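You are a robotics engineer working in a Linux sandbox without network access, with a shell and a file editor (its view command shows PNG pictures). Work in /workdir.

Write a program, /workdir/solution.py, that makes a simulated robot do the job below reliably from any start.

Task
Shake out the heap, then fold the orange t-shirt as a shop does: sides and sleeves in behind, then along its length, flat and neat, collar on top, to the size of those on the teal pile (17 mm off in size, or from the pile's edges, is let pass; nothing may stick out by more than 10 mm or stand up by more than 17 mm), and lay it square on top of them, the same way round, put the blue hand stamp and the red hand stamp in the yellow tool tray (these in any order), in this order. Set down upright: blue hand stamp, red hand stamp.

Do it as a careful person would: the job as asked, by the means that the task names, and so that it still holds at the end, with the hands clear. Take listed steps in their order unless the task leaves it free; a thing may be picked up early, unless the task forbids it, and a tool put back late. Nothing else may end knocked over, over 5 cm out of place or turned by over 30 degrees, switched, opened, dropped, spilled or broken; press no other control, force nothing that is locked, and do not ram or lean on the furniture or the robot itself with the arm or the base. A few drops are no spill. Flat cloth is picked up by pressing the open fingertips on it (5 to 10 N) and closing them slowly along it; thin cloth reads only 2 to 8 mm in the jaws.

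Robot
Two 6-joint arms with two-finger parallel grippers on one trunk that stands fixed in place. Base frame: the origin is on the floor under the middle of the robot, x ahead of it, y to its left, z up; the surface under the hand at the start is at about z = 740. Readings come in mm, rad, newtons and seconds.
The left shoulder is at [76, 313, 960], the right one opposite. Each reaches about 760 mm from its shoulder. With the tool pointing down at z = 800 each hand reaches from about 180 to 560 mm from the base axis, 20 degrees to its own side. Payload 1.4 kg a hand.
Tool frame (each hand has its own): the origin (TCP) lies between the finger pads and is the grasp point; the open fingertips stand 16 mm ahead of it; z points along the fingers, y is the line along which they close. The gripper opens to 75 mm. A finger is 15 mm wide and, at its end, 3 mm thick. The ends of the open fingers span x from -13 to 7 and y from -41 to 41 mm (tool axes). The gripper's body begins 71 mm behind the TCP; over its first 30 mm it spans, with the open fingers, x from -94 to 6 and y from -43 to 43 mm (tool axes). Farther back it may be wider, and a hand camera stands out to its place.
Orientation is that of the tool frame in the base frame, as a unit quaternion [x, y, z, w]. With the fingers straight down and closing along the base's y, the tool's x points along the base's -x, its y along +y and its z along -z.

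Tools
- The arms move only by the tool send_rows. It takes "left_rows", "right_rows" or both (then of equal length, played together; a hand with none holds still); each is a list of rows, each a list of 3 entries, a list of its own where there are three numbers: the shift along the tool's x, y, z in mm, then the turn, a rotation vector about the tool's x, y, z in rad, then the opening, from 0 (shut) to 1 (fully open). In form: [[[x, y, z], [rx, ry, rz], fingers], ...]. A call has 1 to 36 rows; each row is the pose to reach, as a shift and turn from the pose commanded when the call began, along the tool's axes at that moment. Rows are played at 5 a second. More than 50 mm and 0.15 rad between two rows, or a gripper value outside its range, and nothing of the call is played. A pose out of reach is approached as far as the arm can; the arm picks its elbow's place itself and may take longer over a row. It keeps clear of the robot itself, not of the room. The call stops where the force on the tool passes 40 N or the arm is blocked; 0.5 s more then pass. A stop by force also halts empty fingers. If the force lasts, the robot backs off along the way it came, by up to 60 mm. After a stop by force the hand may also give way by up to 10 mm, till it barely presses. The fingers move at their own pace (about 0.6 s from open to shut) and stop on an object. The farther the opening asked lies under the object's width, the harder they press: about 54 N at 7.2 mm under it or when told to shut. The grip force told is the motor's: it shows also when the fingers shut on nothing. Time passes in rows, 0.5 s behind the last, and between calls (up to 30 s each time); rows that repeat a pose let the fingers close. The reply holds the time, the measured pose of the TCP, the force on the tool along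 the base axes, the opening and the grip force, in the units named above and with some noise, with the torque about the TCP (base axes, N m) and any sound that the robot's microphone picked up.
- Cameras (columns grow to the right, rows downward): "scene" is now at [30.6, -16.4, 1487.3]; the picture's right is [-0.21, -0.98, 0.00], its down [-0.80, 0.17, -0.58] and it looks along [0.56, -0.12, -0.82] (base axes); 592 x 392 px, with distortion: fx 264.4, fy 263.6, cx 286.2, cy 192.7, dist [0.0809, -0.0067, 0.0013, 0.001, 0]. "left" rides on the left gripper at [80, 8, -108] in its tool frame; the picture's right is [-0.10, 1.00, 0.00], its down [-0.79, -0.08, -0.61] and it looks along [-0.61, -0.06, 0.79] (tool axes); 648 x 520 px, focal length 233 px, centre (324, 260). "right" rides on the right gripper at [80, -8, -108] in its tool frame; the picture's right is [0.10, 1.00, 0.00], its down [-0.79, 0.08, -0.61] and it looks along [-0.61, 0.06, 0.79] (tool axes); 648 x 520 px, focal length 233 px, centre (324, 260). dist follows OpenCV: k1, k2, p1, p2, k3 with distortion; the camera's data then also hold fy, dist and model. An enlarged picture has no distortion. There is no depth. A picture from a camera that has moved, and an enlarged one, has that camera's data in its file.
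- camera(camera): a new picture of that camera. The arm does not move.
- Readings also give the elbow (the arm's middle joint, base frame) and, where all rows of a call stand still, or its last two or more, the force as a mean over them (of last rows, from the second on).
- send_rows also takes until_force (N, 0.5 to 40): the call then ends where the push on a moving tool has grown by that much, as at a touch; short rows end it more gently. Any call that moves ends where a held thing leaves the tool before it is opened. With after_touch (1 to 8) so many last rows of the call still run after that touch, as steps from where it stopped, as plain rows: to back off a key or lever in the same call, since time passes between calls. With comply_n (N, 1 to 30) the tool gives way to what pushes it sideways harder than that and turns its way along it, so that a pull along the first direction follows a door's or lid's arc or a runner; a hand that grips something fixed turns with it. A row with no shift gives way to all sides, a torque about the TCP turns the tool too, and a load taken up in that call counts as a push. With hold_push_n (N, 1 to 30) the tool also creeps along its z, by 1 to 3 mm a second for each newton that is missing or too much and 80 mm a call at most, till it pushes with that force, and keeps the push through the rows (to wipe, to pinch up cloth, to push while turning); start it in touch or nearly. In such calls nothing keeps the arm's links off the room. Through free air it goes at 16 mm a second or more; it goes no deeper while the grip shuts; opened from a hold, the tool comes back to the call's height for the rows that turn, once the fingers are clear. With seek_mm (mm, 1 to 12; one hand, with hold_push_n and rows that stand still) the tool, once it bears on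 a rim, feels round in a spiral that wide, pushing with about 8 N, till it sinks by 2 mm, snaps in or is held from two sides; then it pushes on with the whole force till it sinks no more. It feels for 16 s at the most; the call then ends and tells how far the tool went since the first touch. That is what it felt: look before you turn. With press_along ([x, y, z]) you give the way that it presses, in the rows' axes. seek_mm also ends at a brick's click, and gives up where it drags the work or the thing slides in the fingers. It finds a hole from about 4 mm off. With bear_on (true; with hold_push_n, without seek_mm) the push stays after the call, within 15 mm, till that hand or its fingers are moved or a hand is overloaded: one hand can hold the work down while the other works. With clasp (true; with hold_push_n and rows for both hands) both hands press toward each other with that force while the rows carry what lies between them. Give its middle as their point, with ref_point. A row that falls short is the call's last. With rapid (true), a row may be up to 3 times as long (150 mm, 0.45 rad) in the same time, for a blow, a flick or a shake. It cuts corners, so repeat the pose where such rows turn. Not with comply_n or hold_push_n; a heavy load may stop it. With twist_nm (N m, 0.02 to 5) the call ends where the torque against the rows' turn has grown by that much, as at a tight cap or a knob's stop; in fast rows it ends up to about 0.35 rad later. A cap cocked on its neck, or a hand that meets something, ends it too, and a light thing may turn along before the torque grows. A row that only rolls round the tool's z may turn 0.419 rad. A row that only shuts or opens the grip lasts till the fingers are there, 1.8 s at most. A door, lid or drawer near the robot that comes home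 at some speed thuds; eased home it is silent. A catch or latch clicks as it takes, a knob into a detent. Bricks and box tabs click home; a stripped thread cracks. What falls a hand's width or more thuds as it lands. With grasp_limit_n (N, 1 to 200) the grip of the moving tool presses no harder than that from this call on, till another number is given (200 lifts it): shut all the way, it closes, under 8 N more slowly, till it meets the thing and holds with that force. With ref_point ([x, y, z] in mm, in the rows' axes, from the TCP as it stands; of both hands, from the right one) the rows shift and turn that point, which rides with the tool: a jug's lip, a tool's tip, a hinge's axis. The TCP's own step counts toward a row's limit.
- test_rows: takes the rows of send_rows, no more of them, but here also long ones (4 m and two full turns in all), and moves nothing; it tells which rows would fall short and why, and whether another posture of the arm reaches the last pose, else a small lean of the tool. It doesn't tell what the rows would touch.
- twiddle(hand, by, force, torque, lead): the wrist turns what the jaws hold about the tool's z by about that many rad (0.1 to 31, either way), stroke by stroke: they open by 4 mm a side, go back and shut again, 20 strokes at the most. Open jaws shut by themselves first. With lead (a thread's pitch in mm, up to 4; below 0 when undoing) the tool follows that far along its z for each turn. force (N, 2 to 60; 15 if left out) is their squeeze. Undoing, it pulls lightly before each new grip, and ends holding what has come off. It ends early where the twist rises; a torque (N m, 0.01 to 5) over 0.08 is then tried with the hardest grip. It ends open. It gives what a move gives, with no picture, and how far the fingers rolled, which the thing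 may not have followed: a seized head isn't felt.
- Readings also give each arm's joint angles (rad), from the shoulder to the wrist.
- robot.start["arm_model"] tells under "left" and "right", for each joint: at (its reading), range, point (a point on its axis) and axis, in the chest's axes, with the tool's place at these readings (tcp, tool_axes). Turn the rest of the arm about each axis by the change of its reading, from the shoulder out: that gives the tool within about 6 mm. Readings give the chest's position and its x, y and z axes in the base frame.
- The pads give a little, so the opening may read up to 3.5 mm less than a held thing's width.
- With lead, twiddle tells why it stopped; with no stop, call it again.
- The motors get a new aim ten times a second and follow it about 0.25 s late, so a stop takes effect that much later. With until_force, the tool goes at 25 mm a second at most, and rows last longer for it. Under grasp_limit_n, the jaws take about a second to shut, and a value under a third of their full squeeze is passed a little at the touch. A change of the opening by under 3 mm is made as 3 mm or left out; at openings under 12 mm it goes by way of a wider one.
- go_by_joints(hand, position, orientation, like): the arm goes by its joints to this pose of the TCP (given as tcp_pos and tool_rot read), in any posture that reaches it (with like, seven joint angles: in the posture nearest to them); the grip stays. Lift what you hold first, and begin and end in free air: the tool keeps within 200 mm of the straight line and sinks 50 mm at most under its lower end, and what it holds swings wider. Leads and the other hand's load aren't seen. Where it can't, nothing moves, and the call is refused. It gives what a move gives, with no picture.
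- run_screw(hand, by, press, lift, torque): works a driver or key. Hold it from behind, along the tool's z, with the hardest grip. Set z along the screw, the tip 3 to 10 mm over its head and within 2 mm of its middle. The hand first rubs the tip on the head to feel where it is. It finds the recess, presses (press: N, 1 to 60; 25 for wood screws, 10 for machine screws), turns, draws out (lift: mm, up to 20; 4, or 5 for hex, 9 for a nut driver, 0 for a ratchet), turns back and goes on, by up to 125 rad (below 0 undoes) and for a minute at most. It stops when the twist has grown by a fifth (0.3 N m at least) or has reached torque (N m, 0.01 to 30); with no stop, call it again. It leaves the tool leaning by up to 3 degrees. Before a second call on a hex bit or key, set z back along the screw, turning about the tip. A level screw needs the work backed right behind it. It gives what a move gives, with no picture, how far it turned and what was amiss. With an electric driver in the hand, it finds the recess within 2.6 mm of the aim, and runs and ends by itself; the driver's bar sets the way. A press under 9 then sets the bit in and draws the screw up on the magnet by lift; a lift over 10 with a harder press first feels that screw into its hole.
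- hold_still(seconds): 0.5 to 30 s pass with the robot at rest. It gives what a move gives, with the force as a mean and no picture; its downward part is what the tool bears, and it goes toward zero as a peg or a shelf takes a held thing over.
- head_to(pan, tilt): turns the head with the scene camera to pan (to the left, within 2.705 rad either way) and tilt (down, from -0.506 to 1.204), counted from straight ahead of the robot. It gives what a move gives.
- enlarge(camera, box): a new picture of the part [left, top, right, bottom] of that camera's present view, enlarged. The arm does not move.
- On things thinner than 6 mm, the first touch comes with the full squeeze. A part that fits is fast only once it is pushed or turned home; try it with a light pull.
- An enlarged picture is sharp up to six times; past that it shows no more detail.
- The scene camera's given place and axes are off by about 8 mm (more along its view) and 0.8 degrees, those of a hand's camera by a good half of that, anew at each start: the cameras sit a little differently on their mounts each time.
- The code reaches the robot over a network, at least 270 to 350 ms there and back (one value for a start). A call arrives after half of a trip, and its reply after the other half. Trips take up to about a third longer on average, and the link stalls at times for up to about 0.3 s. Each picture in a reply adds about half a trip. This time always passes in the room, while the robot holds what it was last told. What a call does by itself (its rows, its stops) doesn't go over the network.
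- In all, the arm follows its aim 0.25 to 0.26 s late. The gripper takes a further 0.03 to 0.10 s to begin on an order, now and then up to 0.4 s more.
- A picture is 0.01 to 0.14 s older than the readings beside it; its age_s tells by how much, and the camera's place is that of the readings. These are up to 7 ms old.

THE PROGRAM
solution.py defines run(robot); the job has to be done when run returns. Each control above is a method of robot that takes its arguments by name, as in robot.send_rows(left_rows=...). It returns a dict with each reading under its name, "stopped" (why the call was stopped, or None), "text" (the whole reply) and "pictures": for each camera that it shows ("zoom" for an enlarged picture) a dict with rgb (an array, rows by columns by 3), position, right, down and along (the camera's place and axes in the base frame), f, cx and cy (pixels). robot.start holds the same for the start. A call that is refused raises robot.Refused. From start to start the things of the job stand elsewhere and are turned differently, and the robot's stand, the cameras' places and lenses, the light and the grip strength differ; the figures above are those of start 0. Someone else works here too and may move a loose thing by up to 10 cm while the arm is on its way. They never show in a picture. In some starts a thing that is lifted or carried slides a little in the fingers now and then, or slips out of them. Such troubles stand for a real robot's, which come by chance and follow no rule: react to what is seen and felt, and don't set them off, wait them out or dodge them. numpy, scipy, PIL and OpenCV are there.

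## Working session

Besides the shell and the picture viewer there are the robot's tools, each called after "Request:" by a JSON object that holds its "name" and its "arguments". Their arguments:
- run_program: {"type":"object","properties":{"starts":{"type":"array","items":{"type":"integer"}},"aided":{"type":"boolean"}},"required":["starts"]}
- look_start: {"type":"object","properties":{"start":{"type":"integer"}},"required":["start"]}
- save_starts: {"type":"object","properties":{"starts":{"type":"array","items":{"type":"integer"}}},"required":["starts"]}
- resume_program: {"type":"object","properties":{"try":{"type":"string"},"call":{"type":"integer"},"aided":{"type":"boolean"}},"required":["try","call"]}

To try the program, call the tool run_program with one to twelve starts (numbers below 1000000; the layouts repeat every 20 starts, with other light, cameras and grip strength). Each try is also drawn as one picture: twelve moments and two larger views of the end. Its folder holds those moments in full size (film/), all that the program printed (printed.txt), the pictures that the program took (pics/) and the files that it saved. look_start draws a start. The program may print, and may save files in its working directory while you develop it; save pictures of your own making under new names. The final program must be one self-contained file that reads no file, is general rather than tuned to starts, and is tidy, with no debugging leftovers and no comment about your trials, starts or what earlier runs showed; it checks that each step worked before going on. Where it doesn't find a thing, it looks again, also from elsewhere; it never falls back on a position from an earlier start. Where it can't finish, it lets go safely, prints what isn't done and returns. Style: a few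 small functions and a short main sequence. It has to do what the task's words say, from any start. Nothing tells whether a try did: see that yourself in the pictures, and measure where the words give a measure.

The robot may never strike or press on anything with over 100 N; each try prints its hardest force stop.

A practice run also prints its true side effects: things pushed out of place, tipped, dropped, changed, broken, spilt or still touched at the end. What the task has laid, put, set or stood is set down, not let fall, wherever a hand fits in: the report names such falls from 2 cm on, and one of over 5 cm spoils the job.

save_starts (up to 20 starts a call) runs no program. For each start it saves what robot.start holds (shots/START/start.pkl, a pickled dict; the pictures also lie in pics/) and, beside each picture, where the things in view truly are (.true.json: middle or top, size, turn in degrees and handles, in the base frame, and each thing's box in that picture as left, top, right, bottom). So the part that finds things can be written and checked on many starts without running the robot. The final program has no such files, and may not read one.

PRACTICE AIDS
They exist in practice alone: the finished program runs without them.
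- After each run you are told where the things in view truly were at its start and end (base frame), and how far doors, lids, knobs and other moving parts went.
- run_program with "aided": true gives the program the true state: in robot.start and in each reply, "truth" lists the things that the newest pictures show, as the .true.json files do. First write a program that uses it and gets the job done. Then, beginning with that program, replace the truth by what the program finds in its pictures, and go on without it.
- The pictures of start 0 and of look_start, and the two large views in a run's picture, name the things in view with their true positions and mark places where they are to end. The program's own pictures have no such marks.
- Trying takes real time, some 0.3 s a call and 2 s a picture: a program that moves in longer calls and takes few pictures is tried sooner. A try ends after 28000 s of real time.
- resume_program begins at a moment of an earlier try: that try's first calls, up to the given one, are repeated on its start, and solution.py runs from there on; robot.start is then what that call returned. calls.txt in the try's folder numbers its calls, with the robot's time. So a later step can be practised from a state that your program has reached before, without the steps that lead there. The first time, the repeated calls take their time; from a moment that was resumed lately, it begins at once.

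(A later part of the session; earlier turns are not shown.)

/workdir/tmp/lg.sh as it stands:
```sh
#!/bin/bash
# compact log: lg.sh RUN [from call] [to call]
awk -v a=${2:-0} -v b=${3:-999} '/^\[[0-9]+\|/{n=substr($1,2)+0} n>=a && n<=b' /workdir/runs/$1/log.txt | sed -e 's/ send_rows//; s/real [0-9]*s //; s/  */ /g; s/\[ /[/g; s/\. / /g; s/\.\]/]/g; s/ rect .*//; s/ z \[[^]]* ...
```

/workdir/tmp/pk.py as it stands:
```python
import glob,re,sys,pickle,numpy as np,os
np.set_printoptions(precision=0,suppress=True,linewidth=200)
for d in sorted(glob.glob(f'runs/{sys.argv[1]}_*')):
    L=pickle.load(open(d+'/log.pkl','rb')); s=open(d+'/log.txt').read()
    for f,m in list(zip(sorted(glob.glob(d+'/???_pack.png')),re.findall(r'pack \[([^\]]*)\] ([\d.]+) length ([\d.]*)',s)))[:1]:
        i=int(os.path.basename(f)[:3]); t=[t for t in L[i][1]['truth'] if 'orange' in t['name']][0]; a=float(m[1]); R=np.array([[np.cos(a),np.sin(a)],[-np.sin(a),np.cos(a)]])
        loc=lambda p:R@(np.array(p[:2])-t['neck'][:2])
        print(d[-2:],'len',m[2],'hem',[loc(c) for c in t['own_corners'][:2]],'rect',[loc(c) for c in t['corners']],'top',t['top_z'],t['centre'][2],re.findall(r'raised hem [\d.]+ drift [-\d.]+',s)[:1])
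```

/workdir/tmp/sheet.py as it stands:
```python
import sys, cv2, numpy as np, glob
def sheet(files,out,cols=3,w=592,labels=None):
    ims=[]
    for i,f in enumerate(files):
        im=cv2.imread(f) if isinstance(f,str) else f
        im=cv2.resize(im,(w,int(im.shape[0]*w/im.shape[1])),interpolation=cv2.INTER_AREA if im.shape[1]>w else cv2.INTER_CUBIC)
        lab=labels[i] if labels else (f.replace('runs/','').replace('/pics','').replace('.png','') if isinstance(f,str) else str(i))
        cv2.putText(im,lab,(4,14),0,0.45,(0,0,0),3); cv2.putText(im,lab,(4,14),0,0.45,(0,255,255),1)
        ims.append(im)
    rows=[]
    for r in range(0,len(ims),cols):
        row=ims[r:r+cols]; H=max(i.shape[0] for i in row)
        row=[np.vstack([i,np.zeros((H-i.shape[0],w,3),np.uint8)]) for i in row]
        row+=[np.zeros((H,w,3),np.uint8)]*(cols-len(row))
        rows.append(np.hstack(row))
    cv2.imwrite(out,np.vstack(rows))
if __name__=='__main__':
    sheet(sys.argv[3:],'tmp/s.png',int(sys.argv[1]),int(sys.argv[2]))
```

```bash
cd /workdir; bash tmp/lg.sh 055_start49 50 53 600; echo; bash tmp/lg.sh 055_start49 243 245 600; echo; bash tmp/lg.sh 055_start44 144 146 600; echo;  bash tmp/lg.sh 054_start24 205 208 600; echo; cat tmp/dry2.py | head -70
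```

```text
[50|30] t=95.7  | l goal [340 111 1250] err [-12.4 0.9 -2.9] F [-0.7 -0.3 -0.6] gap 2.2 | r goal [340 -189 1250] err [-11.1 -4.7 -2.8] F [-0.9 0 -2.3] gap 1.8
[51|31] t=98.4 ['left hand out of reach,approached as far as the arm can: row 9 (row 9: joint 4 at its end (1 is at the shoulder); short by 12.0 mm and 0.017 rad)'] | l goal [625 131 758] err [-252.8 -29.5 249.9] F [-3.6 1.5 -2.6] gap 2.2 | r goal [653 -167 758] err [-253.4 -22.5 236 ] F [1.6 1.2 -0.6] gap 1.8 |PRINT Starting the shirt again: a move was cut short (out of reach)
[52|32] t=100.5  | l goal [400 105 1170] err [-9.2 -1.2 -16.5] F [0 -0.6 -1 ] gap 2.2 | r goal [400 -195 1170] err [0.8 2.1 -4.5] F [-2.4 -0.7 -3.6] gap 1.8
[53|33] t=104.0  | l goal [270 105 770] err [-10 8.1 -8.2] F [0.2 -1.9 -1.4] gap 2.2 | r goal [270 -195 770] err [6.3 -2.8 -0.1] F [3.1 2.5 -1.2] gap 1.8


[243|168] t=540.8  | l goal [400 170 1170] err [-8.8 3.7 1.4] F [-1.8 0.1 -3.1] gap 2.5 | r goal [400 -290 1170] err [-1.6 2.4 5.2] F [-1.4 0.6 -1.8] gap 2.5
[244|169] t=543.3 ['right hand out of reach,approached as far as the arm can: row 8 (row 8: joint 4 at its end (1 is at the shoulder); short by 10.0 mm and 0.052 rad)'] | l goal [270 170 770] err [216.5 -2.5 195.1] F [-0.6 -0.9 0.3] gap 2.5 | r goal [270 -290 770] err [223.1 -0.2 215.5] F [5 0.5 1.9] gap 2.9 |PRINT Starting the shirt again: a move was cut short (out of reach)
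[245|170] t=545.6  | l goal [400 105 1170] err [8.4 -1.3 -2.4] F [3.7 -1.4 2.1] gap 2.5 | r goal [400 -195 1170] err [-2.2 -4.3 -7.1] F [0.3 -0.6 0.2] gap 2.9


[145|89] t=340.6 ['right hand out of reach,approached as far as the arm can: row 16 (row 16: joint 6 at its end (1 is at the shoulder); short by 5.0 mm and 0.122 rad)'] | l goal [252 -115 770] err [49.2 63.8 122.5] F [-1.3 3.2 -0.6] gap 55.8 | r goal [296 -244 772] err [4.8 -64.6 122.8] F [-1.9 -0.4 -0.3] gap 56.0 |PRINT Mishap in pinch: a move was cut short (out of reach)
[146|90] t=345.5  | l goal [310 540 965] err [9 -6.3 -0.6] F [-2.4 -2.1 -1.6] gap 74.8 | r goal [305 -400 965] err [1.7 3 -1.3] F [-1.8 0.8 -0.8] gap 75.0 | truth [[606,-54,749],[624,-56,763],[342,-195,756],[363,-166,755]] neck [264.0,-198.0,742.0] open 0.54 top 779.00


[206|120] t=438.1  | l goal [237 112 748] err [-3.4 4.4 8.3] F [0.7 -0.2 7.4] gap 0.0 | pinched left miss [7.9 -1.3] z 756.40 gap 0.00 offset [8.7 -3.3 14 ] view 0.97 |PRINT Mishap in pinch: the left hand did not get hold of the cloth
[207|121] t=440.2 ["left hand out of reach,approached as far as the arm can: row 1 (row 1: the arm can't take that pose from this posture; short by 0.0 mm and 0.052 rad)"] | l goal [310 540 965] err [-73.9 -426 -203.1] F [0.4 -1.1 6 ] gap 35.7 | r goal [305 -400 965] err [-52.2 33.6 -189 ] F [-0.3 0.4 1.5] gap 37.6
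[208|122] t=441.7  | l goal [236 174 772] err [5.4 -13.2 -7.6] F [1.6 -2.9 5.5] gap 35.7

"""kinematic stand-in for the new library"""
import sys, pickle, json, numpy as np, builtins, os
sys.path.insert(0,'/workdir'); os.makedirs('/tmp/dry',exist_ok=True); os.chdir('/tmp/dry')
import solution as S
from scipy.spatial.transform import Rotation as Rot
class Fake:
    Refused=ValueError
    def __init__(s,n):
        s.start=pickle.load(open(f'/workdir/shots/{n}/start.pkl','rb')); s.o=dict(s.start); s.t=0; s.calls=0
        s.o['text']=''; s.o['stopped']=None; s.o['truth']=json.load(open(f'/workdir/shots/{n}/pics/000_scene.true.json'))['things']
        s.o['pictures']={**s.o['pictures'],'zoom':s.o['pictures']['scene']}
    def out(s):
        s.calls+=1; o=dict(s.o); o['time']=round(s.t,1); return o
    def camera(s,camera):
        o=s.out()
        if camera!='scene':
            p=dict(o['pictures'][camera]); R0=Rot.from_quat(s.start[camera+'_tool_rot']); R=Rot.from_quat(s.o[camera+'_tool_rot'])*R0.inv()
            p['position']=R.apply(p['position']-s.start[camera+'_tcp_pos'])+s.o[camera+'_tcp_pos']
            for k in ('right','down','along'): p[k]=R.apply(p[k])
            o['pictures']={camera:p}
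        return o
    def send_rows(s,rapid=False,**k):
        path={h:[(np.array(s.o[h+'_tcp_pos'])+Rot.from_quat(s.o[h+'_tool_rot']).apply(S.TIP),Rot.from_quat(s.o[h+'_tool_rot']))]*37 for h in S.SIDE}
        bad=[]
        for h in S.SIDE:
            rows=k.get(h+'_rows')
            if not rows: continue
            p=np.array(s.o[h+'_tcp_pos']); r=Rot.from_quat(s.o[h+'_tool_rot']); a=np.zeros(3); w=Rot.identity(); f=3 if rapid else 1
            for i,(d,v,g) in enumerate(rows):
                d=np.array(d); v=Rot.from_rotvec(v)
                if np.linalg.norm(d-a)>50*f or (w.inv()*v).magnitude()>0.15*f: print('ROW TOO LONG',h,i,np.linalg.norm(d-a),(w.inv()*v).magnitude())
                a,w=d,v; q=p+r.apply(d); R=r*v; tip=q+R.apply(S.TIP)
                path[h][i]=(tip,R); n=i+1
                c=S.hand_clearance(tip,R); m=S.posture(h,tip,R)[0]
                if c<5 or m<0.0: bad.append((round(m,2),round(c),h,i,tip.round(0)))
            s.o[h+'_tcp_pos']=q.tolist(); s.o[h+'_tool_rot']=R.as_quat().tolist(); s.o[h+'_finger_gap']=max(g*75,getattr(s,'thick',1.8))
        if bad: print('call',s.calls+1,len(bad),'rows; worst',min(bad,key=lambda b:min(b[0],b[1]/100)))
        cl=[S.arm_clearance(path['left'][i],path['right'][i]) for i in range(n)]
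        if min(cl)<0: i=int(np.argmin(cl)); print('call',s.calls+1,'row',i,'ARMS',round(min(cl)),path['left'][i][0].round(0),path['right'][i][0].round(0))
        s.o['left_mean force']=s.o['right_mean force']=[0,0,5]
        s.t+=0.9+0.2*n; return s.out()
    def __getattr__(s,n):
        if n=='thick': raise AttributeError
        return lambda **k: s.out()
if __name__=='__main__':
    for n in sys.argv[1:]:
        f=Fake(int(n)); S._lines.clear(); S.run(f); print(n,'t',f.t,S._lines[-1][-600:])
```

```bash
cd /workdir; for r in 50 41 45 49; do echo == $r; grep -E "^\[|goal \[ ?305\. +-400|goal \[310\. 540" runs/055_start$r/log.txt | awk '/^\[/{n=$1; if ($0 ~ /out of reach/) printf "OOR(%s) ", $5; next} {sub(/.*err /,""); sub(/ F .*/,""); gsub(/ +/," "); printf "%s%s ", n, $0}' | cut -c1-1500; echo; done
```

```text
== 50
[4|2][-3.5 -2.5 -1.9] [4|2][-2.3 0.1 -0.5] [31|18][ 1.5 -4.1 3. ] [31|18][ 2.6 -2.1 -1.3] OOR(t=84.8) OOR(t=86.4) [39|23][ 258.5 -547.6 -215. ] [39|23][ -56.8 380.7 -219.1] OOR(t=88.8) OOR(t=90.2) [42|26][ 261.8 -489.3 -183.3] [42|26][ -57.1 380.6 -219.3] [45|29][6.8 1.5 1.7] [45|29][-3.3 -2. -1.8] OOR(t=104.2) [48|31][-2.2 -8.8 -0.7] [48|31][-5.2 1.6 -2. ] OOR(t=115.5) [51|33][-3.9 -6.2 -1.8] [51|33][ 0.2 1.9 -1.6] [52|34][-3.4 -6.7 0.2] [52|34][-0.7 2. 0.8] [64|40][-10.8 -6.8 -20.8] [64|40][ 5.8 0.4 -2. ] [78|48][-11.2 -2.4 -19.7] [78|48][ 3.2 1.5 -2.9] [97|61][-3.4 2.5 -7.2] [114|73][ -6.8 -6. -20. ] [114|73][-3.1 -0.2 -6.3] [122|78][ 3.6 -2.4 0.1] [122|78][ 6.8 -2.1 3.9] [142|91][ 0.2 -0.9 -4.9] [142|91][ 4.9 -3.4 4.4] [154|98][-1.4 -4.5 -0.8] [154|98][ 5.9 -3.2 4.1] [174|112][-0.6 -8.3 -0.5] [174|112][-3.8 -0.3 -3. ] [194|125][-1. -1.1 -0.6] [196|127][ 4.6 -4.7 1.8] [205|132][-2.5 -1.5 1.1] [213|137][ 4. -2.3 0.4] [218|139][ 5.7 -3.9 1.1] 

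== 41
[4|2][-5.1 -3.8 -1.2] [4|2][-1.2 1.6 -0.7] [31|18][ 0.4 -4.2 -2.6] [31|18][ 2.8 0.5 -1.6] OOR(t=71.7) [34|20][ 1.7 -1.8 0.8] [34|20][-2.5 1.8 1.7] OOR(t=83.0) [37|22][-0.7 -5.3 -0.5] [37|22][ 0.1 1.3 -2.9] OOR(t=94.4) [40|24][ 0.3 -3.7 -3.2] [40|24][-1.7 1.7 -0.9] [41|25][-0.5 -3.6 -2.5] [41|25][-1.8 1.9 0.6] [63|39][-7.5 4.1 -6.8] [78|50][ 0.6 -5.9 -2.8] [78|50][-7.4 4.4 -6.5] [95|61][-2.6 -1.8 -5.5] [95|61][-2.7 0.8 -2.9] [107|68][ 2.7 -3.9 -5. ] [107|68][-3.3 -0.9 -1. ] OOR(t=295.7) OOR(t=297.3) [119|76][ 299.6 -566.6 -217. ] [119|76][ -47.2 397. -195. ] [122|79][ 1.1 -2.7 13. ] [122|79][ 0. -0.3 2.8] OOR(t=333.0) OOR(t=334.7) [135|88][ 271.8 -538.6 -160.8] [135|88][ -43.2 400.3 -152.8] [138|91][-1.2 -1.4 9.1] [138|91][ 1.3 -0.2 -0.3] [160|105][-4.8 4.6 -6.3] [176|117][-4.6 -5.8 6.8] [176|117][-3.1 4.7 -4.9] [201|133][-4. -0.9 3.5] [201|133][-0.4 2. 1.3] [213|140][-4.7 -7.2 7.8] [213|140][0.7 5.1 0.2] [225|147][-0.9 -3.8 9.4] [225|147][0.7 1.2 0.4] 

== 45
[4|2][-2.6 -1.9 -1.7] [4|2][-1.5 -0.2 -0.7] [33|19][-2.2 -3.4 0.3] [33|19][ 0.5 0.2 -1.9] OOR(t=90.1) [46|27][ 3. -3.2 0.4] [46|27][-2. -0.2 -2.8] OOR(t=101.6) [49|29][-4.2 -8.6 -1.9] [49|29][-1.3 1.2 -3.8] OOR(t=112.9) [52|31][-2. -6.5 -9.4] [52|31][ 0.1 1.4 -1.4] [53|32][-2.2 -5.5 -5. ] [53|32][-0.6 1.3 1.4] [75|46][-6. -0.1 -5. ] [90|57][-4.3 -8.4 -8.2] [90|57][-5.4 2.8 -5. ] [111|70][-4. -3.2 -9.8] [111|70][-2.1 -1.5 0.3] [123|77][-5.2 -8. -5.5] [123|77][-2.5 -3.6 0.5] [147|93][-3.3 -6.5 -7.7] [147|93][-5.3 3.4 -4.7] [183|117][-6.5 -3.4 -9.6] [183|117][-2.5 -2.8 1.7] [205|131][-2.1 -6.9 -5.2] [205|131][-5.8 2.2 -4.8] [233|150][-4.2 -3.3 -9.9] [233|150][-2. -1.3 -1. ] 

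== 49
[4|2][-4.7 -3.9 1.1] [4|2][-2.3 1.1 -2.1] [34|20][ 1. -2.8 1.2] [34|20][-5.6 2.4 -6.4] OOR(t=98.4) [54|34][-10. 5.6 5.4] [54|34][-3.8 0. 0.5] [71|44][-1.9 1.1 -1.8] [89|60][-7.6 2.4 5.8] [105|71][-5.5 3. 6.1] [120|82][-6.9 3.8 6. ] [134|92][-8.8 2.9 4.6] OOR(t=299.0) OOR(t=301.1) [139|95][ 52.8 -601.1 -136.5] [141|97][-4.2 1.8 2.8] OOR(t=312.0) OOR(t=313.6) [144|99][ 57.6 -601.8 -115. ] [146|101][ 1.2 -3.8 5.6] [160|110][ 0.3 -6.3 6. ] OOR(t=356.9) [163|112][ 2.1 -6.3 -5.1] OOR(t=366.2) [166|114][ 5.9 -4.7 2.1] OOR(t=375.4) [169|116][-2. 0.9 4.6] [170|117][-1.1 0.4 3.5] [170|117][-1.7 1.4 0.6] [187|127][-2.3 -1.2 4.6] [204|139][-2.7 1.8 -1. ] [217|148][-1.4 -0.9 0.2] [231|159][ 1. -0.1 1.7] OOR(t=543.3) [247|172][-13.4 2.7 15.2] [247|172][-9.1 1.9 -7.3] 
```

```bash
cd /workdir; cat tmp/src_054/f_main.py | head -60; grep -n "def lay_flat" -A26 tmp/src_054/c_shake.py | cut -c1-200; grep -n "def let_go" -A8 tmp/src_054/c_shake.py| cut -c1-200; for r in 40:125 43:123 47:124 53:127 59:38 50:63; do bash tmp/lg.sh 055_start${r%:*} ${r#*:} ${r#*:} 330; done; echo
```

```text
# ---------------------------------------------------------------- the job

def run(robot):
    rig = Rig(robot)
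    calibrate(rig)
    pile = find_pile(rig)
    y = np.clip(pile.at(115, 0)[1] - 370, -130, -55)
    lane = Frame(vec(230, y), np.arctan2(-15 - y, 420) if y > -100 else 0.15)
    frame = shake_out(rig, lane)
    let_go(rig)
    for hand in SIDE:
        fold_sleeve(rig, frame, hand)
    frame = fold_length(rig, frame)
    pile = find_pile(rig)
    lay_on_pile(rig, pile, lift_pack(rig, frame))
    put_stamp(rig, "red", 1)
    put_stamp(rig, "blue", -1)
176:def lay_flat(rig, lane):
177-    """Swings the hanging shirt down on its face, collar first, till it lies open; gives its frame."""
178-    def over(u, z, **pace):
179-        return pair(*lane.at(u, 0), z, 300, lane.angle, **pace)
180-
181-    for attempt in range(3):
182-        if attempt:
183-            rig.move(over(380, 830), over(200, 1100), over(100, 1250))
184-            shake(rig, *lane.at(100, 0), 1250, 300)
185-        rig.move(over(170, 1240), {"rows": 2}, over(-20, 1200, step=100), over(95, 1060, step=110),
186-                 over(380, 810, step=110), over(418, 758), rapid=True)
187-        check_hold(rig)
188-        view = look(rig)
189-        frame = lane.fitted(view.edge, np.arange(220, 361, 20))
190-        width = np.median(np.diff(frame.span(view.edge, 1, np.arange(220, 361, 20))))
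191-        length = np.mean([frame.local(rig.place(hand)[:2])[0] for hand in SIDE])
192-        reach = frame.local(view.edge)[:, 1]
193-        draw(view, "flat", [frame.at(0, 0), frame.at(436, 0), rig.place("left"), rig.place("right")]); tell(); note("flat", frame.origin, frame.angle, "width", width, "length", length, "sleeves", 
194-        if face_up(view):
195-            break
196-        if 310 < width < 340 and length > 405 and min(reach.max(), -reach.min()) > (185 if attempt else 215):
197-            let_go(rig)
198-            return frame
199-    raise Mishap("the shirt does not lie flat on its face")
200-
201-
202-def open_up(rig, y, choose):
70:def let_go(rig, hands=SIDE):
71-    """Opens the hands where they are, lifts them off and parks them; arms that hinder each other first move apart."""
72-    for _ in range(3):
73-        with contextlib.suppress(Mishap):
74-            return rig.move({hand: Goal(gap=max(36, rig.aim[hand].gap)) for hand in hands}, REST, rig.shifted(vec(0, 0, 40), hands, rows=2),
75-                            {hand: Goal(vec(rig.goal(hand)[:2], max(900, rig.goal(hand)[2] + 40))) for hand in hands},
76-                            {hand: parked(hand) for hand in hands})
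77-        for hand in hands:
78-            with contextlib.suppress(Mishap):

[125|76] t=292.2 ['stopped in row 7 (right hand): the held thing left the tool; the commanded pose is now the measured one'] | r goal [480 -116 745] err [3.6 16.8 8.7] F [0.8 -0.2 1.8] gap 12.4 |PRINT Mishap in pinch: a move was cut short (stopped in row 7 (right hand): the held thing left the tool; the commanded pose is now the

[123|75] t=283.9 ['stopped in row 6 (left hand): the held thing left the tool; the commanded pose is now the measured one'] | l goal [480 6 745] err [5.7 -14.9 5.7] F [3.8 -1.5 1.2] gap 21.8 |PRINT Mishap in pinch: a move was cut short (stopped in row 6 (left hand): the held thing left the tool; the commanded pose is now the mea

[124|75] t=300.1 ['stopped in row 6 (left hand): the held thing left the tool; the commanded pose is now the measured one'] | l goal [470 14 746] err [2.1 -10 4.8] F [3.3 -0.9 0.2] gap 22.0 |PRINT Mishap in pinch: a move was cut short (stopped in row 6 (left hand): the held thing left the tool; the commanded pose is now the meas

[127|76] t=280.3 ['stopped in row 7 (left hand): the held thing left the tool; the commanded pose is now the measured one'] | l goal [445 30 745] err [6.9 -16.1 7 ] F [0.5 0.1 -0.2] gap 15.2 |PRINT Mishap in pinch: a move was cut short (stopped in row 7 (left hand): the held thing left the tool; the commanded pose is now the mea

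[38|21] t=76.6 ['stopped in row 7 (left hand): the held thing left the tool; the commanded pose is now the measured one'] | l goal [544 58 746] err [-0.7 -1.2 0 ] F [5.4 -1.8 2.3] gap 0.0 |PRINT Mishap in pinch: a move was cut short (stopped in row 7 (left hand): the held thing left the tool; the commanded pose is now the measur

[63|39] t=146.1 ['stopped in row 4 (right hand): the held thing left the tool; the commanded pose is now the measured one'] | r goal [544 -248 744] err [-3.9 -5.2 0.7] F [1.2 0.1 0.5] gap 17.5 |PRINT Mishap in pinch: a move was cut short (stopped in row 4 (right hand): the held thing left the tool; the commanded pose is now the 
```

```bash
cd /workdir; python3 tmp/fin.py 054; ls runs/054_start13 | head -50 | tr '\n' ' '; python3 tmp/sheet.py 6 260 $(ls runs/054_*/*_strip.png | head -12) $(ls runs/054_*/*_final.png | head -12)
```

```text
054_start13 blue [-28.  -5.] z775 t0 red [  39. -115.] z771 t0
054_start19 blue [-33.  -8.] z767 t101 red [16. 15.] z775 t0 tray moved [0. 6. 0.]
054_start20 shirt [[142, -90], [142, 82], [-44, 107], [-54, -91]] neck [128. -23.] z 801/834 blue [-24.   6.] z775 t0 red [-54. -26.] z767 t101 tray moved [-9. -2.  0.]
054_start21 blue [-15. -85.] z771 t0 red [-38.  -9.] z775 t0 tray moved [-31.  70.   0.]
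054_start22 shirt [[-83, -103], [102, -73], [79, 98], [-108, 86]] neck [95. 19.] z 807/832 blue [-59. -10.] z767 t101 red [-16.   9.] z775 t0
054_start23 blue [-31.  -3.] z820 t0 red [-31.  -0.] z775 t0
054_start24 blue [-23.  -3.] z779 t38 red [-59.  -5.] z775 t0 tray moved [-4.  0.  0.] hirt moved [ 7. 40.  0.]
054_start26 shirt [[-92, -104], [91, -107], [93, 95], [-106, 96]] neck [99.  3.] z 802/827 blue [-1.  3.] z767 t101 red [-65.   5.] z775 t0 tray moved [-7.  0.  0.]
054_start29 shirt [[-92, -124], [98, -99], [101, 77], [-100, 83]] neck [98. -4.] z 803/830 blue [-35.  -6.] z775 t0 red [  41. -113.] z771 t0
054_start32 blue [-60.  20.] z767 t101 red [-1.  5.] z775 t0
054_start35 shirt [[-72, -89], [101, -75], [85, 73], [-74, 83]] neck [90. -3.] z 809/844 blue [-26.   3.] z775 t0 red [  39. -113.] z771 t0
054_start38 blue [-47.  -9.] z779 t26 red [-7. -6.] z775 t0
009_pile.png 010_pinch.png 013_regl.png 015_regl.png 017_regl.png 019_regr.png 021_regr.png 030_laid.png 032_pinch.png 035_regr.png 044_laid.png 068_pinch.png 070_regl.png 072_regl.png 074_regl.png 076_regr.png 078_regr.png 087_laid.png 089_pinch.png 092_regr.png 094_regr.png 103_laid.png 105_pinch.png 108_regl.png 110_regl.png 112_regr.png 114_regr.png 121_flat.png 129_stamp.png 132_stamp.png 134_stamp.png 136_stamp.png 143_stamp.png 146_stamp.png 151_regl.png calls.txt film film.png log.pkl log.txt pics printed.txt rig.pkl solution.py 
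```

View /workdir/tmp/s.png

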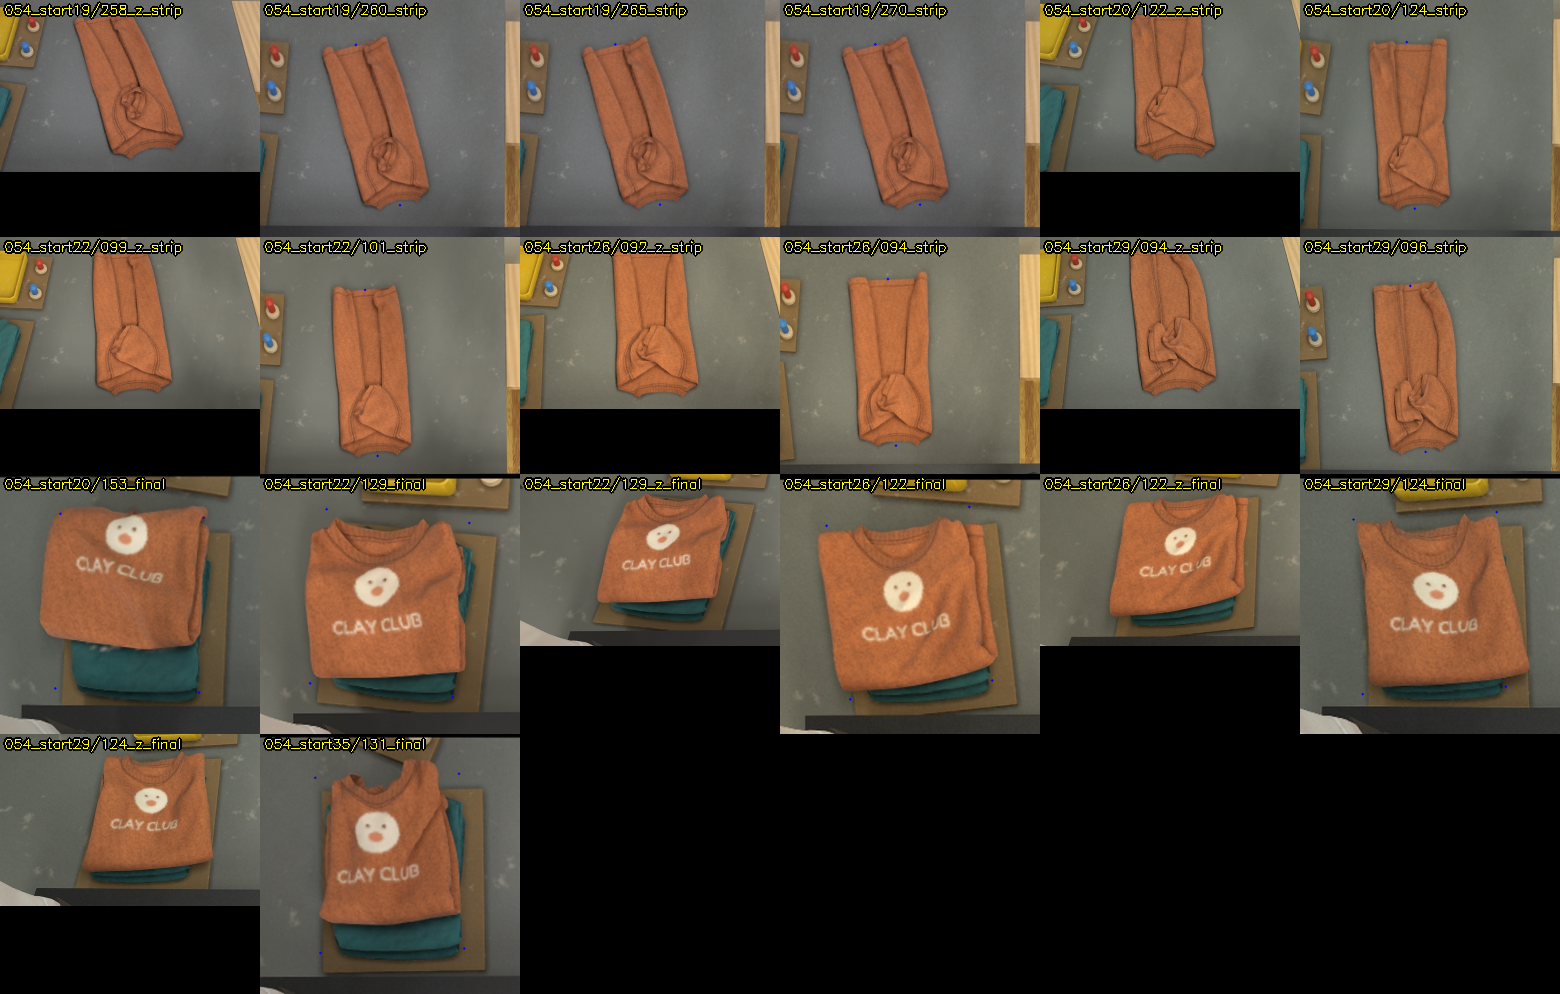

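```bash
cd /workdir; python3 tmp/pk.py 054; python3 tmp/pk.py 055; python3 tmp/fin.py 055 | cut -c1-130; python3 tmp/sheet.py 6 260 $(for d in runs/055_*; do ls $d/*_z_pack.png 2>/dev/null| head -1; ls $d/???_land.png 2>/dev/null | head -1;  ls $d/???_final.png 2>/dev/null | head -1; done)
```

```text
20 len  hem [array([-22., -52.]), array([-34.,  42.])] rect [array([153.,  82.]), array([-31.,  84.]), array([ -26., -121.]), array([ 157., -114.])] top 789.0 753.0 ['raised hem 275.94 drift -8.29']
22 len  hem [array([ 10., -22.]), array([32., 40.])] rect [array([202., 102.]), array([-4., 87.]), array([  5., -79.]), array([202., -87.])] top 787.0 753.0 ['raised hem 282.50 drift -22.03']
26 len  hem [array([  7., -52.]), array([ 0., 63.])] rect [array([185.,  93.]), array([ 1., 97.]), array([  -0., -105.]), array([ 196., -107.])] top 791.0 752.0 ['raised hem 281.81 drift -14.86']
29 len  hem [array([ 19., -10.]), array([39., 44.])] rect [array([205., 114.]), array([14., 94.]), array([  6., -72.]), array([196., -86.])] top 791.0 754.0 ['raised hem 277.24 drift -4.78']
35 len  hem [array([-8.,  6.]), array([-16.,  64.])] rect [array([175.,  86.]), array([-22.,  78.]), array([-21., -79.]), array([174., -80.])] top 800.0 757.0 ['raised hem 294.10 drift -14.57']
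40 len 212.37 hem [array([75., -8.]), array([80., 29.])] rect [array([214.,  89.]), array([17., 94.]), array([  5., -90.]), array([ 205., -107.])] top 783.0 754.0 ['raised hem 267.65 drift -15.26']
43 len 214.62 hem [array([ 79., -16.]), array([56., 31.])] rect [array([214.,  87.]), array([ 9., 84.]), array([ -5., -77.]), array([ 196., -101.])] top 789.0 756.0 ['raised hem 283.57 drift -3.87']
47 len 218.66 hem [array([84., -8.]), array([84.,  7.])] rect [array([223.,  74.]), array([16., 88.]), array([  2., -86.]), array([214., -89.])] top 784.0 755.0 ['raised hem 278.91 drift -3.12']
52 len 216.09 hem [array([ 89., -11.]), array([78., -1.])] rect [array([200., 106.]), array([-6., 79.]), array([ -4., -91.]), array([207., -94.])] top 781.0 754.0 ['raised hem 261.90 drift -1.74']
53 len 210.20 hem [array([69., 18.]), array([72., 32.])] rect [array([201., 121.]), array([  9., 118.]), array([  0., -51.]), array([214., -76.])] top 796.0 756.0 ['raised hem 283.53 drift 1.45']
55 len 215.51 hem [array([75.,  4.]), array([69., 13.])] rect [array([218., 103.]), array([  8., 113.]), array([  0., -76.]), array([204., -90.])] top 782.0 754.0 ['raised hem 262.10 drift -19.59']
59 len 213.77 hem [array([55., 10.]), array([61., 31.])] rect [array([141., 143.]), array([ -5., 113.]), array([ 53., -96.]), array([204., -66.])] top 801.0 756.0 ['raised hem 281.81 drift -6.90']
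055_start40 shirt [[77, -117], [82, 88], [-93, 92], [-101, -109]] neck [ 93. -10.] z 804/837 blue [-38.  -1.] z775 t0 red [16. -5.
055_start41 blue [ -50. -113.] z771 t0 red [  40. -113.] z771 t0
055_start43 shirt [[-68, -116], [121, -45], [77, 124], [-99, 75]] neck [115.  49.] z 805/842 blue [-44.   1.] z775 t0 red [26. -1.
055_start44 blue [ -49. -114.] z771 t0 red [  41. -113.] z771 t0
055_start45 blue [ -51. -113.] z771 t0 red [  39. -113.] z771 t0
055_start47 shirt [[-92, -87], [142, -77], [120, 95], [-122, 46]] neck [143.  17.] z 803/838 blue [-41.   0.] z775 t0 red [-0.  1.
055_start49 blue [ -50. -113.] z771 t0 red [  39. -114.] z771 t0
055_start50 blue [ -51. -112.] z771 t0 red [  39. -113.] z771 t0
055_start52 blue [ -49. -114.] z771 t0 red [  40. -113.] z771 t0
055_start53 shirt [[-96, -104], [77, -112], [104, 72], [-96, 99]] neck [95. 17.] z 805/844 blue [ 38. -36.] z767 t101 red [19. 13.
055_start55 shirt [[145, -106], [173, 90], [-84, 64], [-136, -60]] neck [166.  14.] z 793/827 blue [-42.  -7.] z775 t0 red [ 21. -
055_start59 shirt [[135, -85], [103, 70], [-117, 101], [-119, -57]] neck [86. 62.] z 802/835 blue [ -49. -113.] z771 t0 red [  41.
```

View /workdir/tmp/s.png

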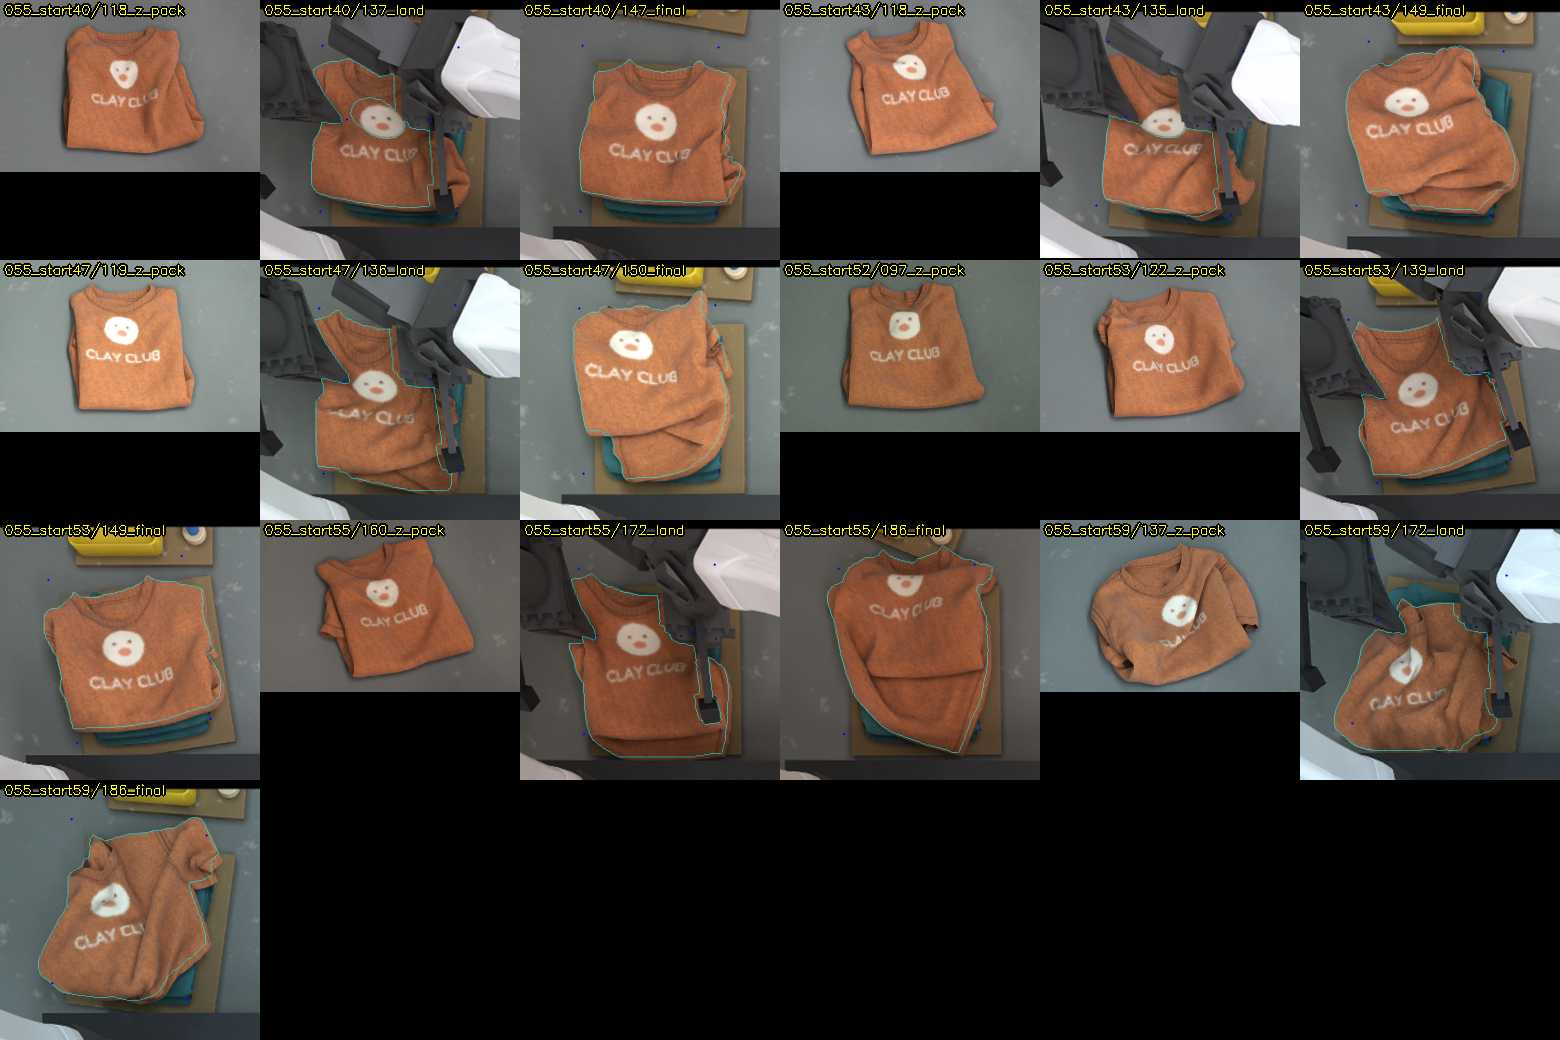

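```bash
cd /workdir; ls runs/055_start40/film runs/055_start40/pics | head -30 | tr '\n' ' '; python3 tmp/sheet.py 4 390 $(ls runs/054_start{22,26,29,20}/*z_hang.png) $(ls runs/055_start40/???_land.png | head -4)  $(ls runs/055_start55/???_land.png | head -2) $(ls runs/055_start40/*peek.png)
```

```text
runs/055_start40/film: 00_0s.png 01_25s.png 02_43s.png 03_72s.png 04_99s.png 05_129s.png 06_156s.png 07_198s.png 08_242s.png 09_302s.png 10_362s.png 11_448s.png  runs/055_start40/pics: 000_left.json 000_left.png 000_right.json 000_right.png 000_scene.json 000_scene.png 002_left.json 002_left.png 003_right.json 003_right.png 007_scene.json 007_scene.png 008_zoom.json 008_zoom.png 009_zoom.json 
```

View /workdir/tmp/s.png

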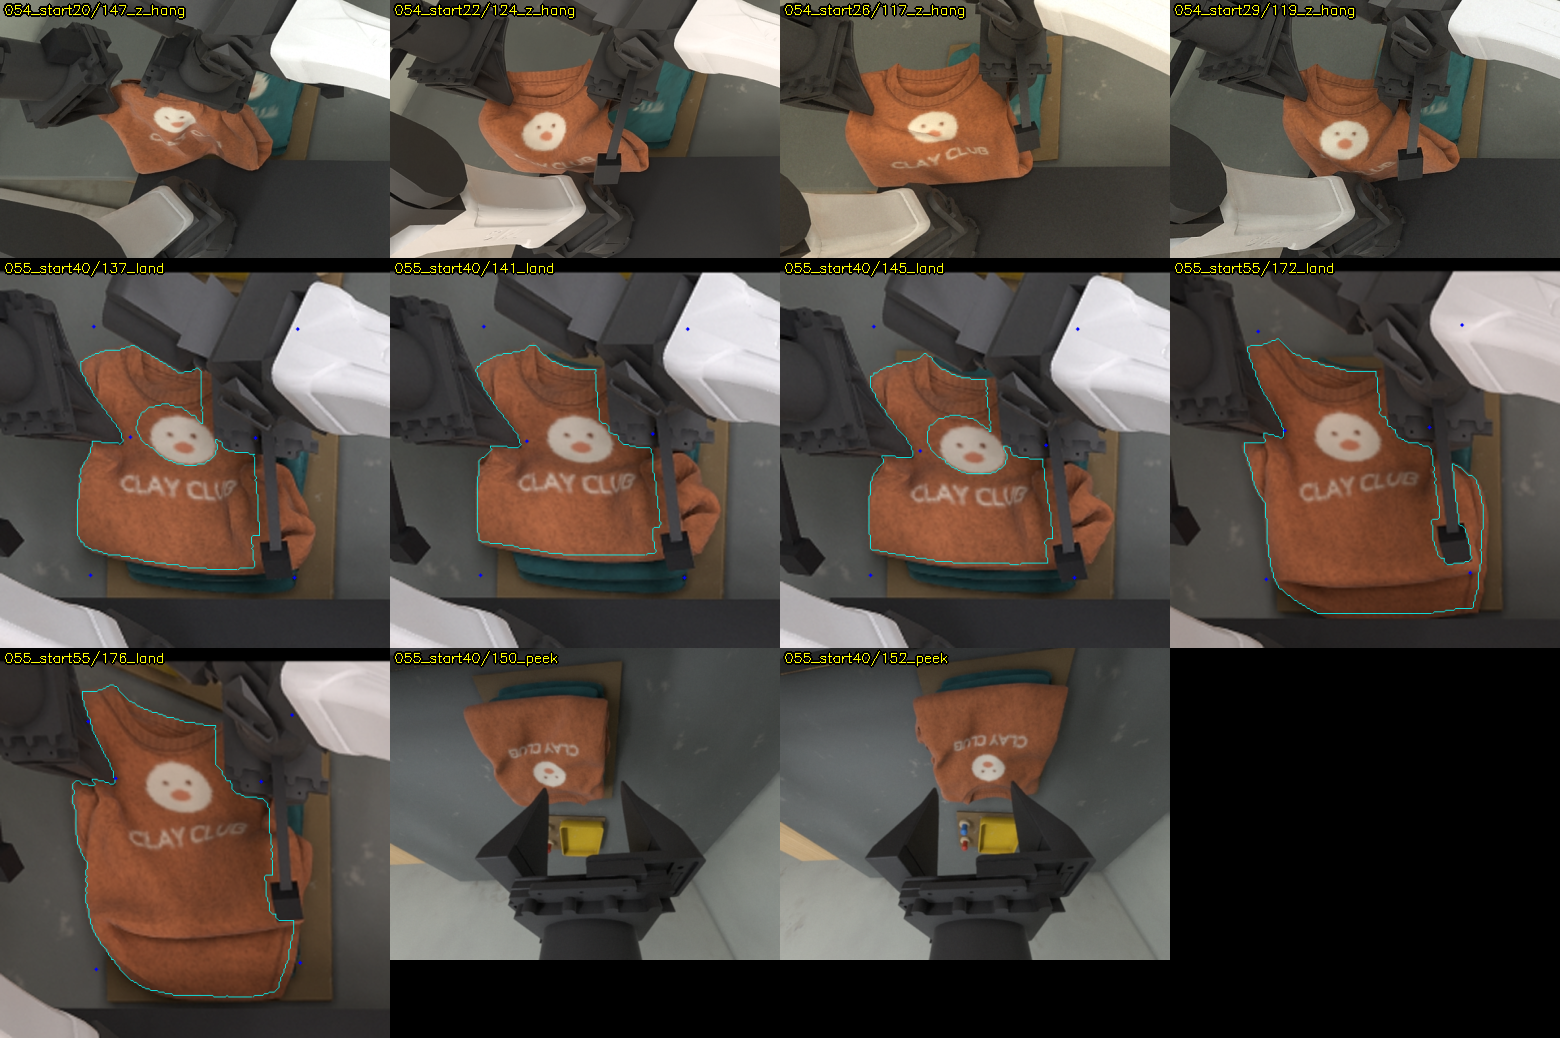

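```bash
cd /workdir; for r in 19 20 22 24 26 29 35 38; do grep -h -m1 -A2 "^      strip" runs/054_start$r/log.txt | tr -s ' ' | tr -d '.' | tr '\n' ' '; grep -h "^      corner" runs/054_start$r/log.txt | tr -s ' ' | tr '\n' ' '; echo; done; grep -h "pinched" runs/054_start{22,26,29}/log.txt | tail -30 | cut -c1-110 | tr -s ' ' | tail -14
```

```text
 strip [ 2523 -1069] 027   [[-86 -89 -90 -91 -91 -92 -92 -92 -92 -91 -89 -87 -84]  [ 92 93 92 91 90 92 93 91 91 91 90 90 91]]  corner left [378.4 94.9] 426.31  corner right [ 375.7 -149.6] 426.31 
 strip [2439 -402] 005   [[ -94 -91 -91 -92 -91 -87 -86 -90 -95 -96 -98 -102 -104]  [ 91 90 91 90 90 91 94 93 95 96 98 99 99]]  corner left [391.4 127.4] 431.74  corner right [ 422.9 -111.8] 431.74 
 strip [2171 -486] 008   [[-90 -92 -93 -92 -92 -93 -93 -93 -92 -93 -91 -88 -86]  [ 95 93 93 91 89 91 93 93 93 93 92 89 87]]  corner left [325.3 91.3] 426.12  corner right [ 391.5 -127. ] 426.12 

 strip [244 -434] 005   [[ -97 -96 -96 -95 -95 -93 -93 -96 -99 -100 -100 -100 -100]  [ 96 96 96 94 93 95 95 97 97 98 100 100 103]]  corner left [423.9 100.4] 432.55  corner right [ 362. -106.] 432.55 
 strip [2271 -684] 009   [[ -89 -92 -94 -96 -97 -98 -101 -102 -103 -101 -98 -91 -83]  [ 92 95 96 96 96 97 99 99 101 102 101 100 99]]  corner left [387.7 162.4] 432.96  corner right [ 428.3 -122.4] 435.35 
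 strip [2245 -914] 016   [[-85 -84 -84 -84 -83 -85 -86 -85 -84 -82 -77 -73 -72]  [ 83 85 86 88 86 85 85 85 83 81 76 82 83]]  corner left [367.2 168.9] 417.37  corner right [335.8 -74.3] 419.07 
 corner left [390.6 154.2] 433.57 
 pinched left miss [ 2. -0.4] z 747.18 gap 6.90 offset [ -4.5 -12. -1.4] view 0.82
 pinched right miss [1.5 1.9] z 753.90 gap 4.40 offset [ -8.1 -18. -1.4] view 0.82
 pinched left miss [-1.1 0.9] z 747.13 gap 1.40 offset [ 0.6 -7.7 14. ] view 0.40
 pinched right miss [2. 1.5] z 746.33 gap 2.90 offset [-1.5 9. -4.2] view 0.99
 pinched left miss [2.8 0.3] z 748.45 gap 2.30 offset [10.6 0.3 3. ] view 0.68
 pinched right miss [-1. 0.5] z 746.13 gap 2.00 offset [ 6. 16.5 -1.7] view 0.83
 pinched left miss [ 0.8 -0.1] z 746.74 gap 3.20 offset [ 1.6 -1.2 -4.3] view 0.94
 pinched right miss [ 5.1 -2.4] z 743.18 gap 2.30 offset [ 7.5 9. -2.3] view 0.83
 pinched left miss [-3.1 3.3] z 750.53 gap 2.00 offset [10.6 4.8 4.8] view 0.62
 pinched right miss [-8.3 0.2] z 754.85 gap 3.50 offset [-10.6 20.1 4.5] view 0.34
 pinched left miss [ 2.4 -1.1] z 748.86 gap 4.10 offset [10.6 4.8 7.2] view 0.46
 pinched right miss [2. 0.] z 749.61 gap 2.90 offset [-10.6 20.1 0.8] view 0.46
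 pinched left miss [ 4. -2.1] z 753.70 gap 7.50 offset [10.6 4.8 0.3] view 0.80
 pinched right miss [2.7 0.5] z 754.03 gap 7.80 offset [-10.6 20.1 2.1] view 0.66
```

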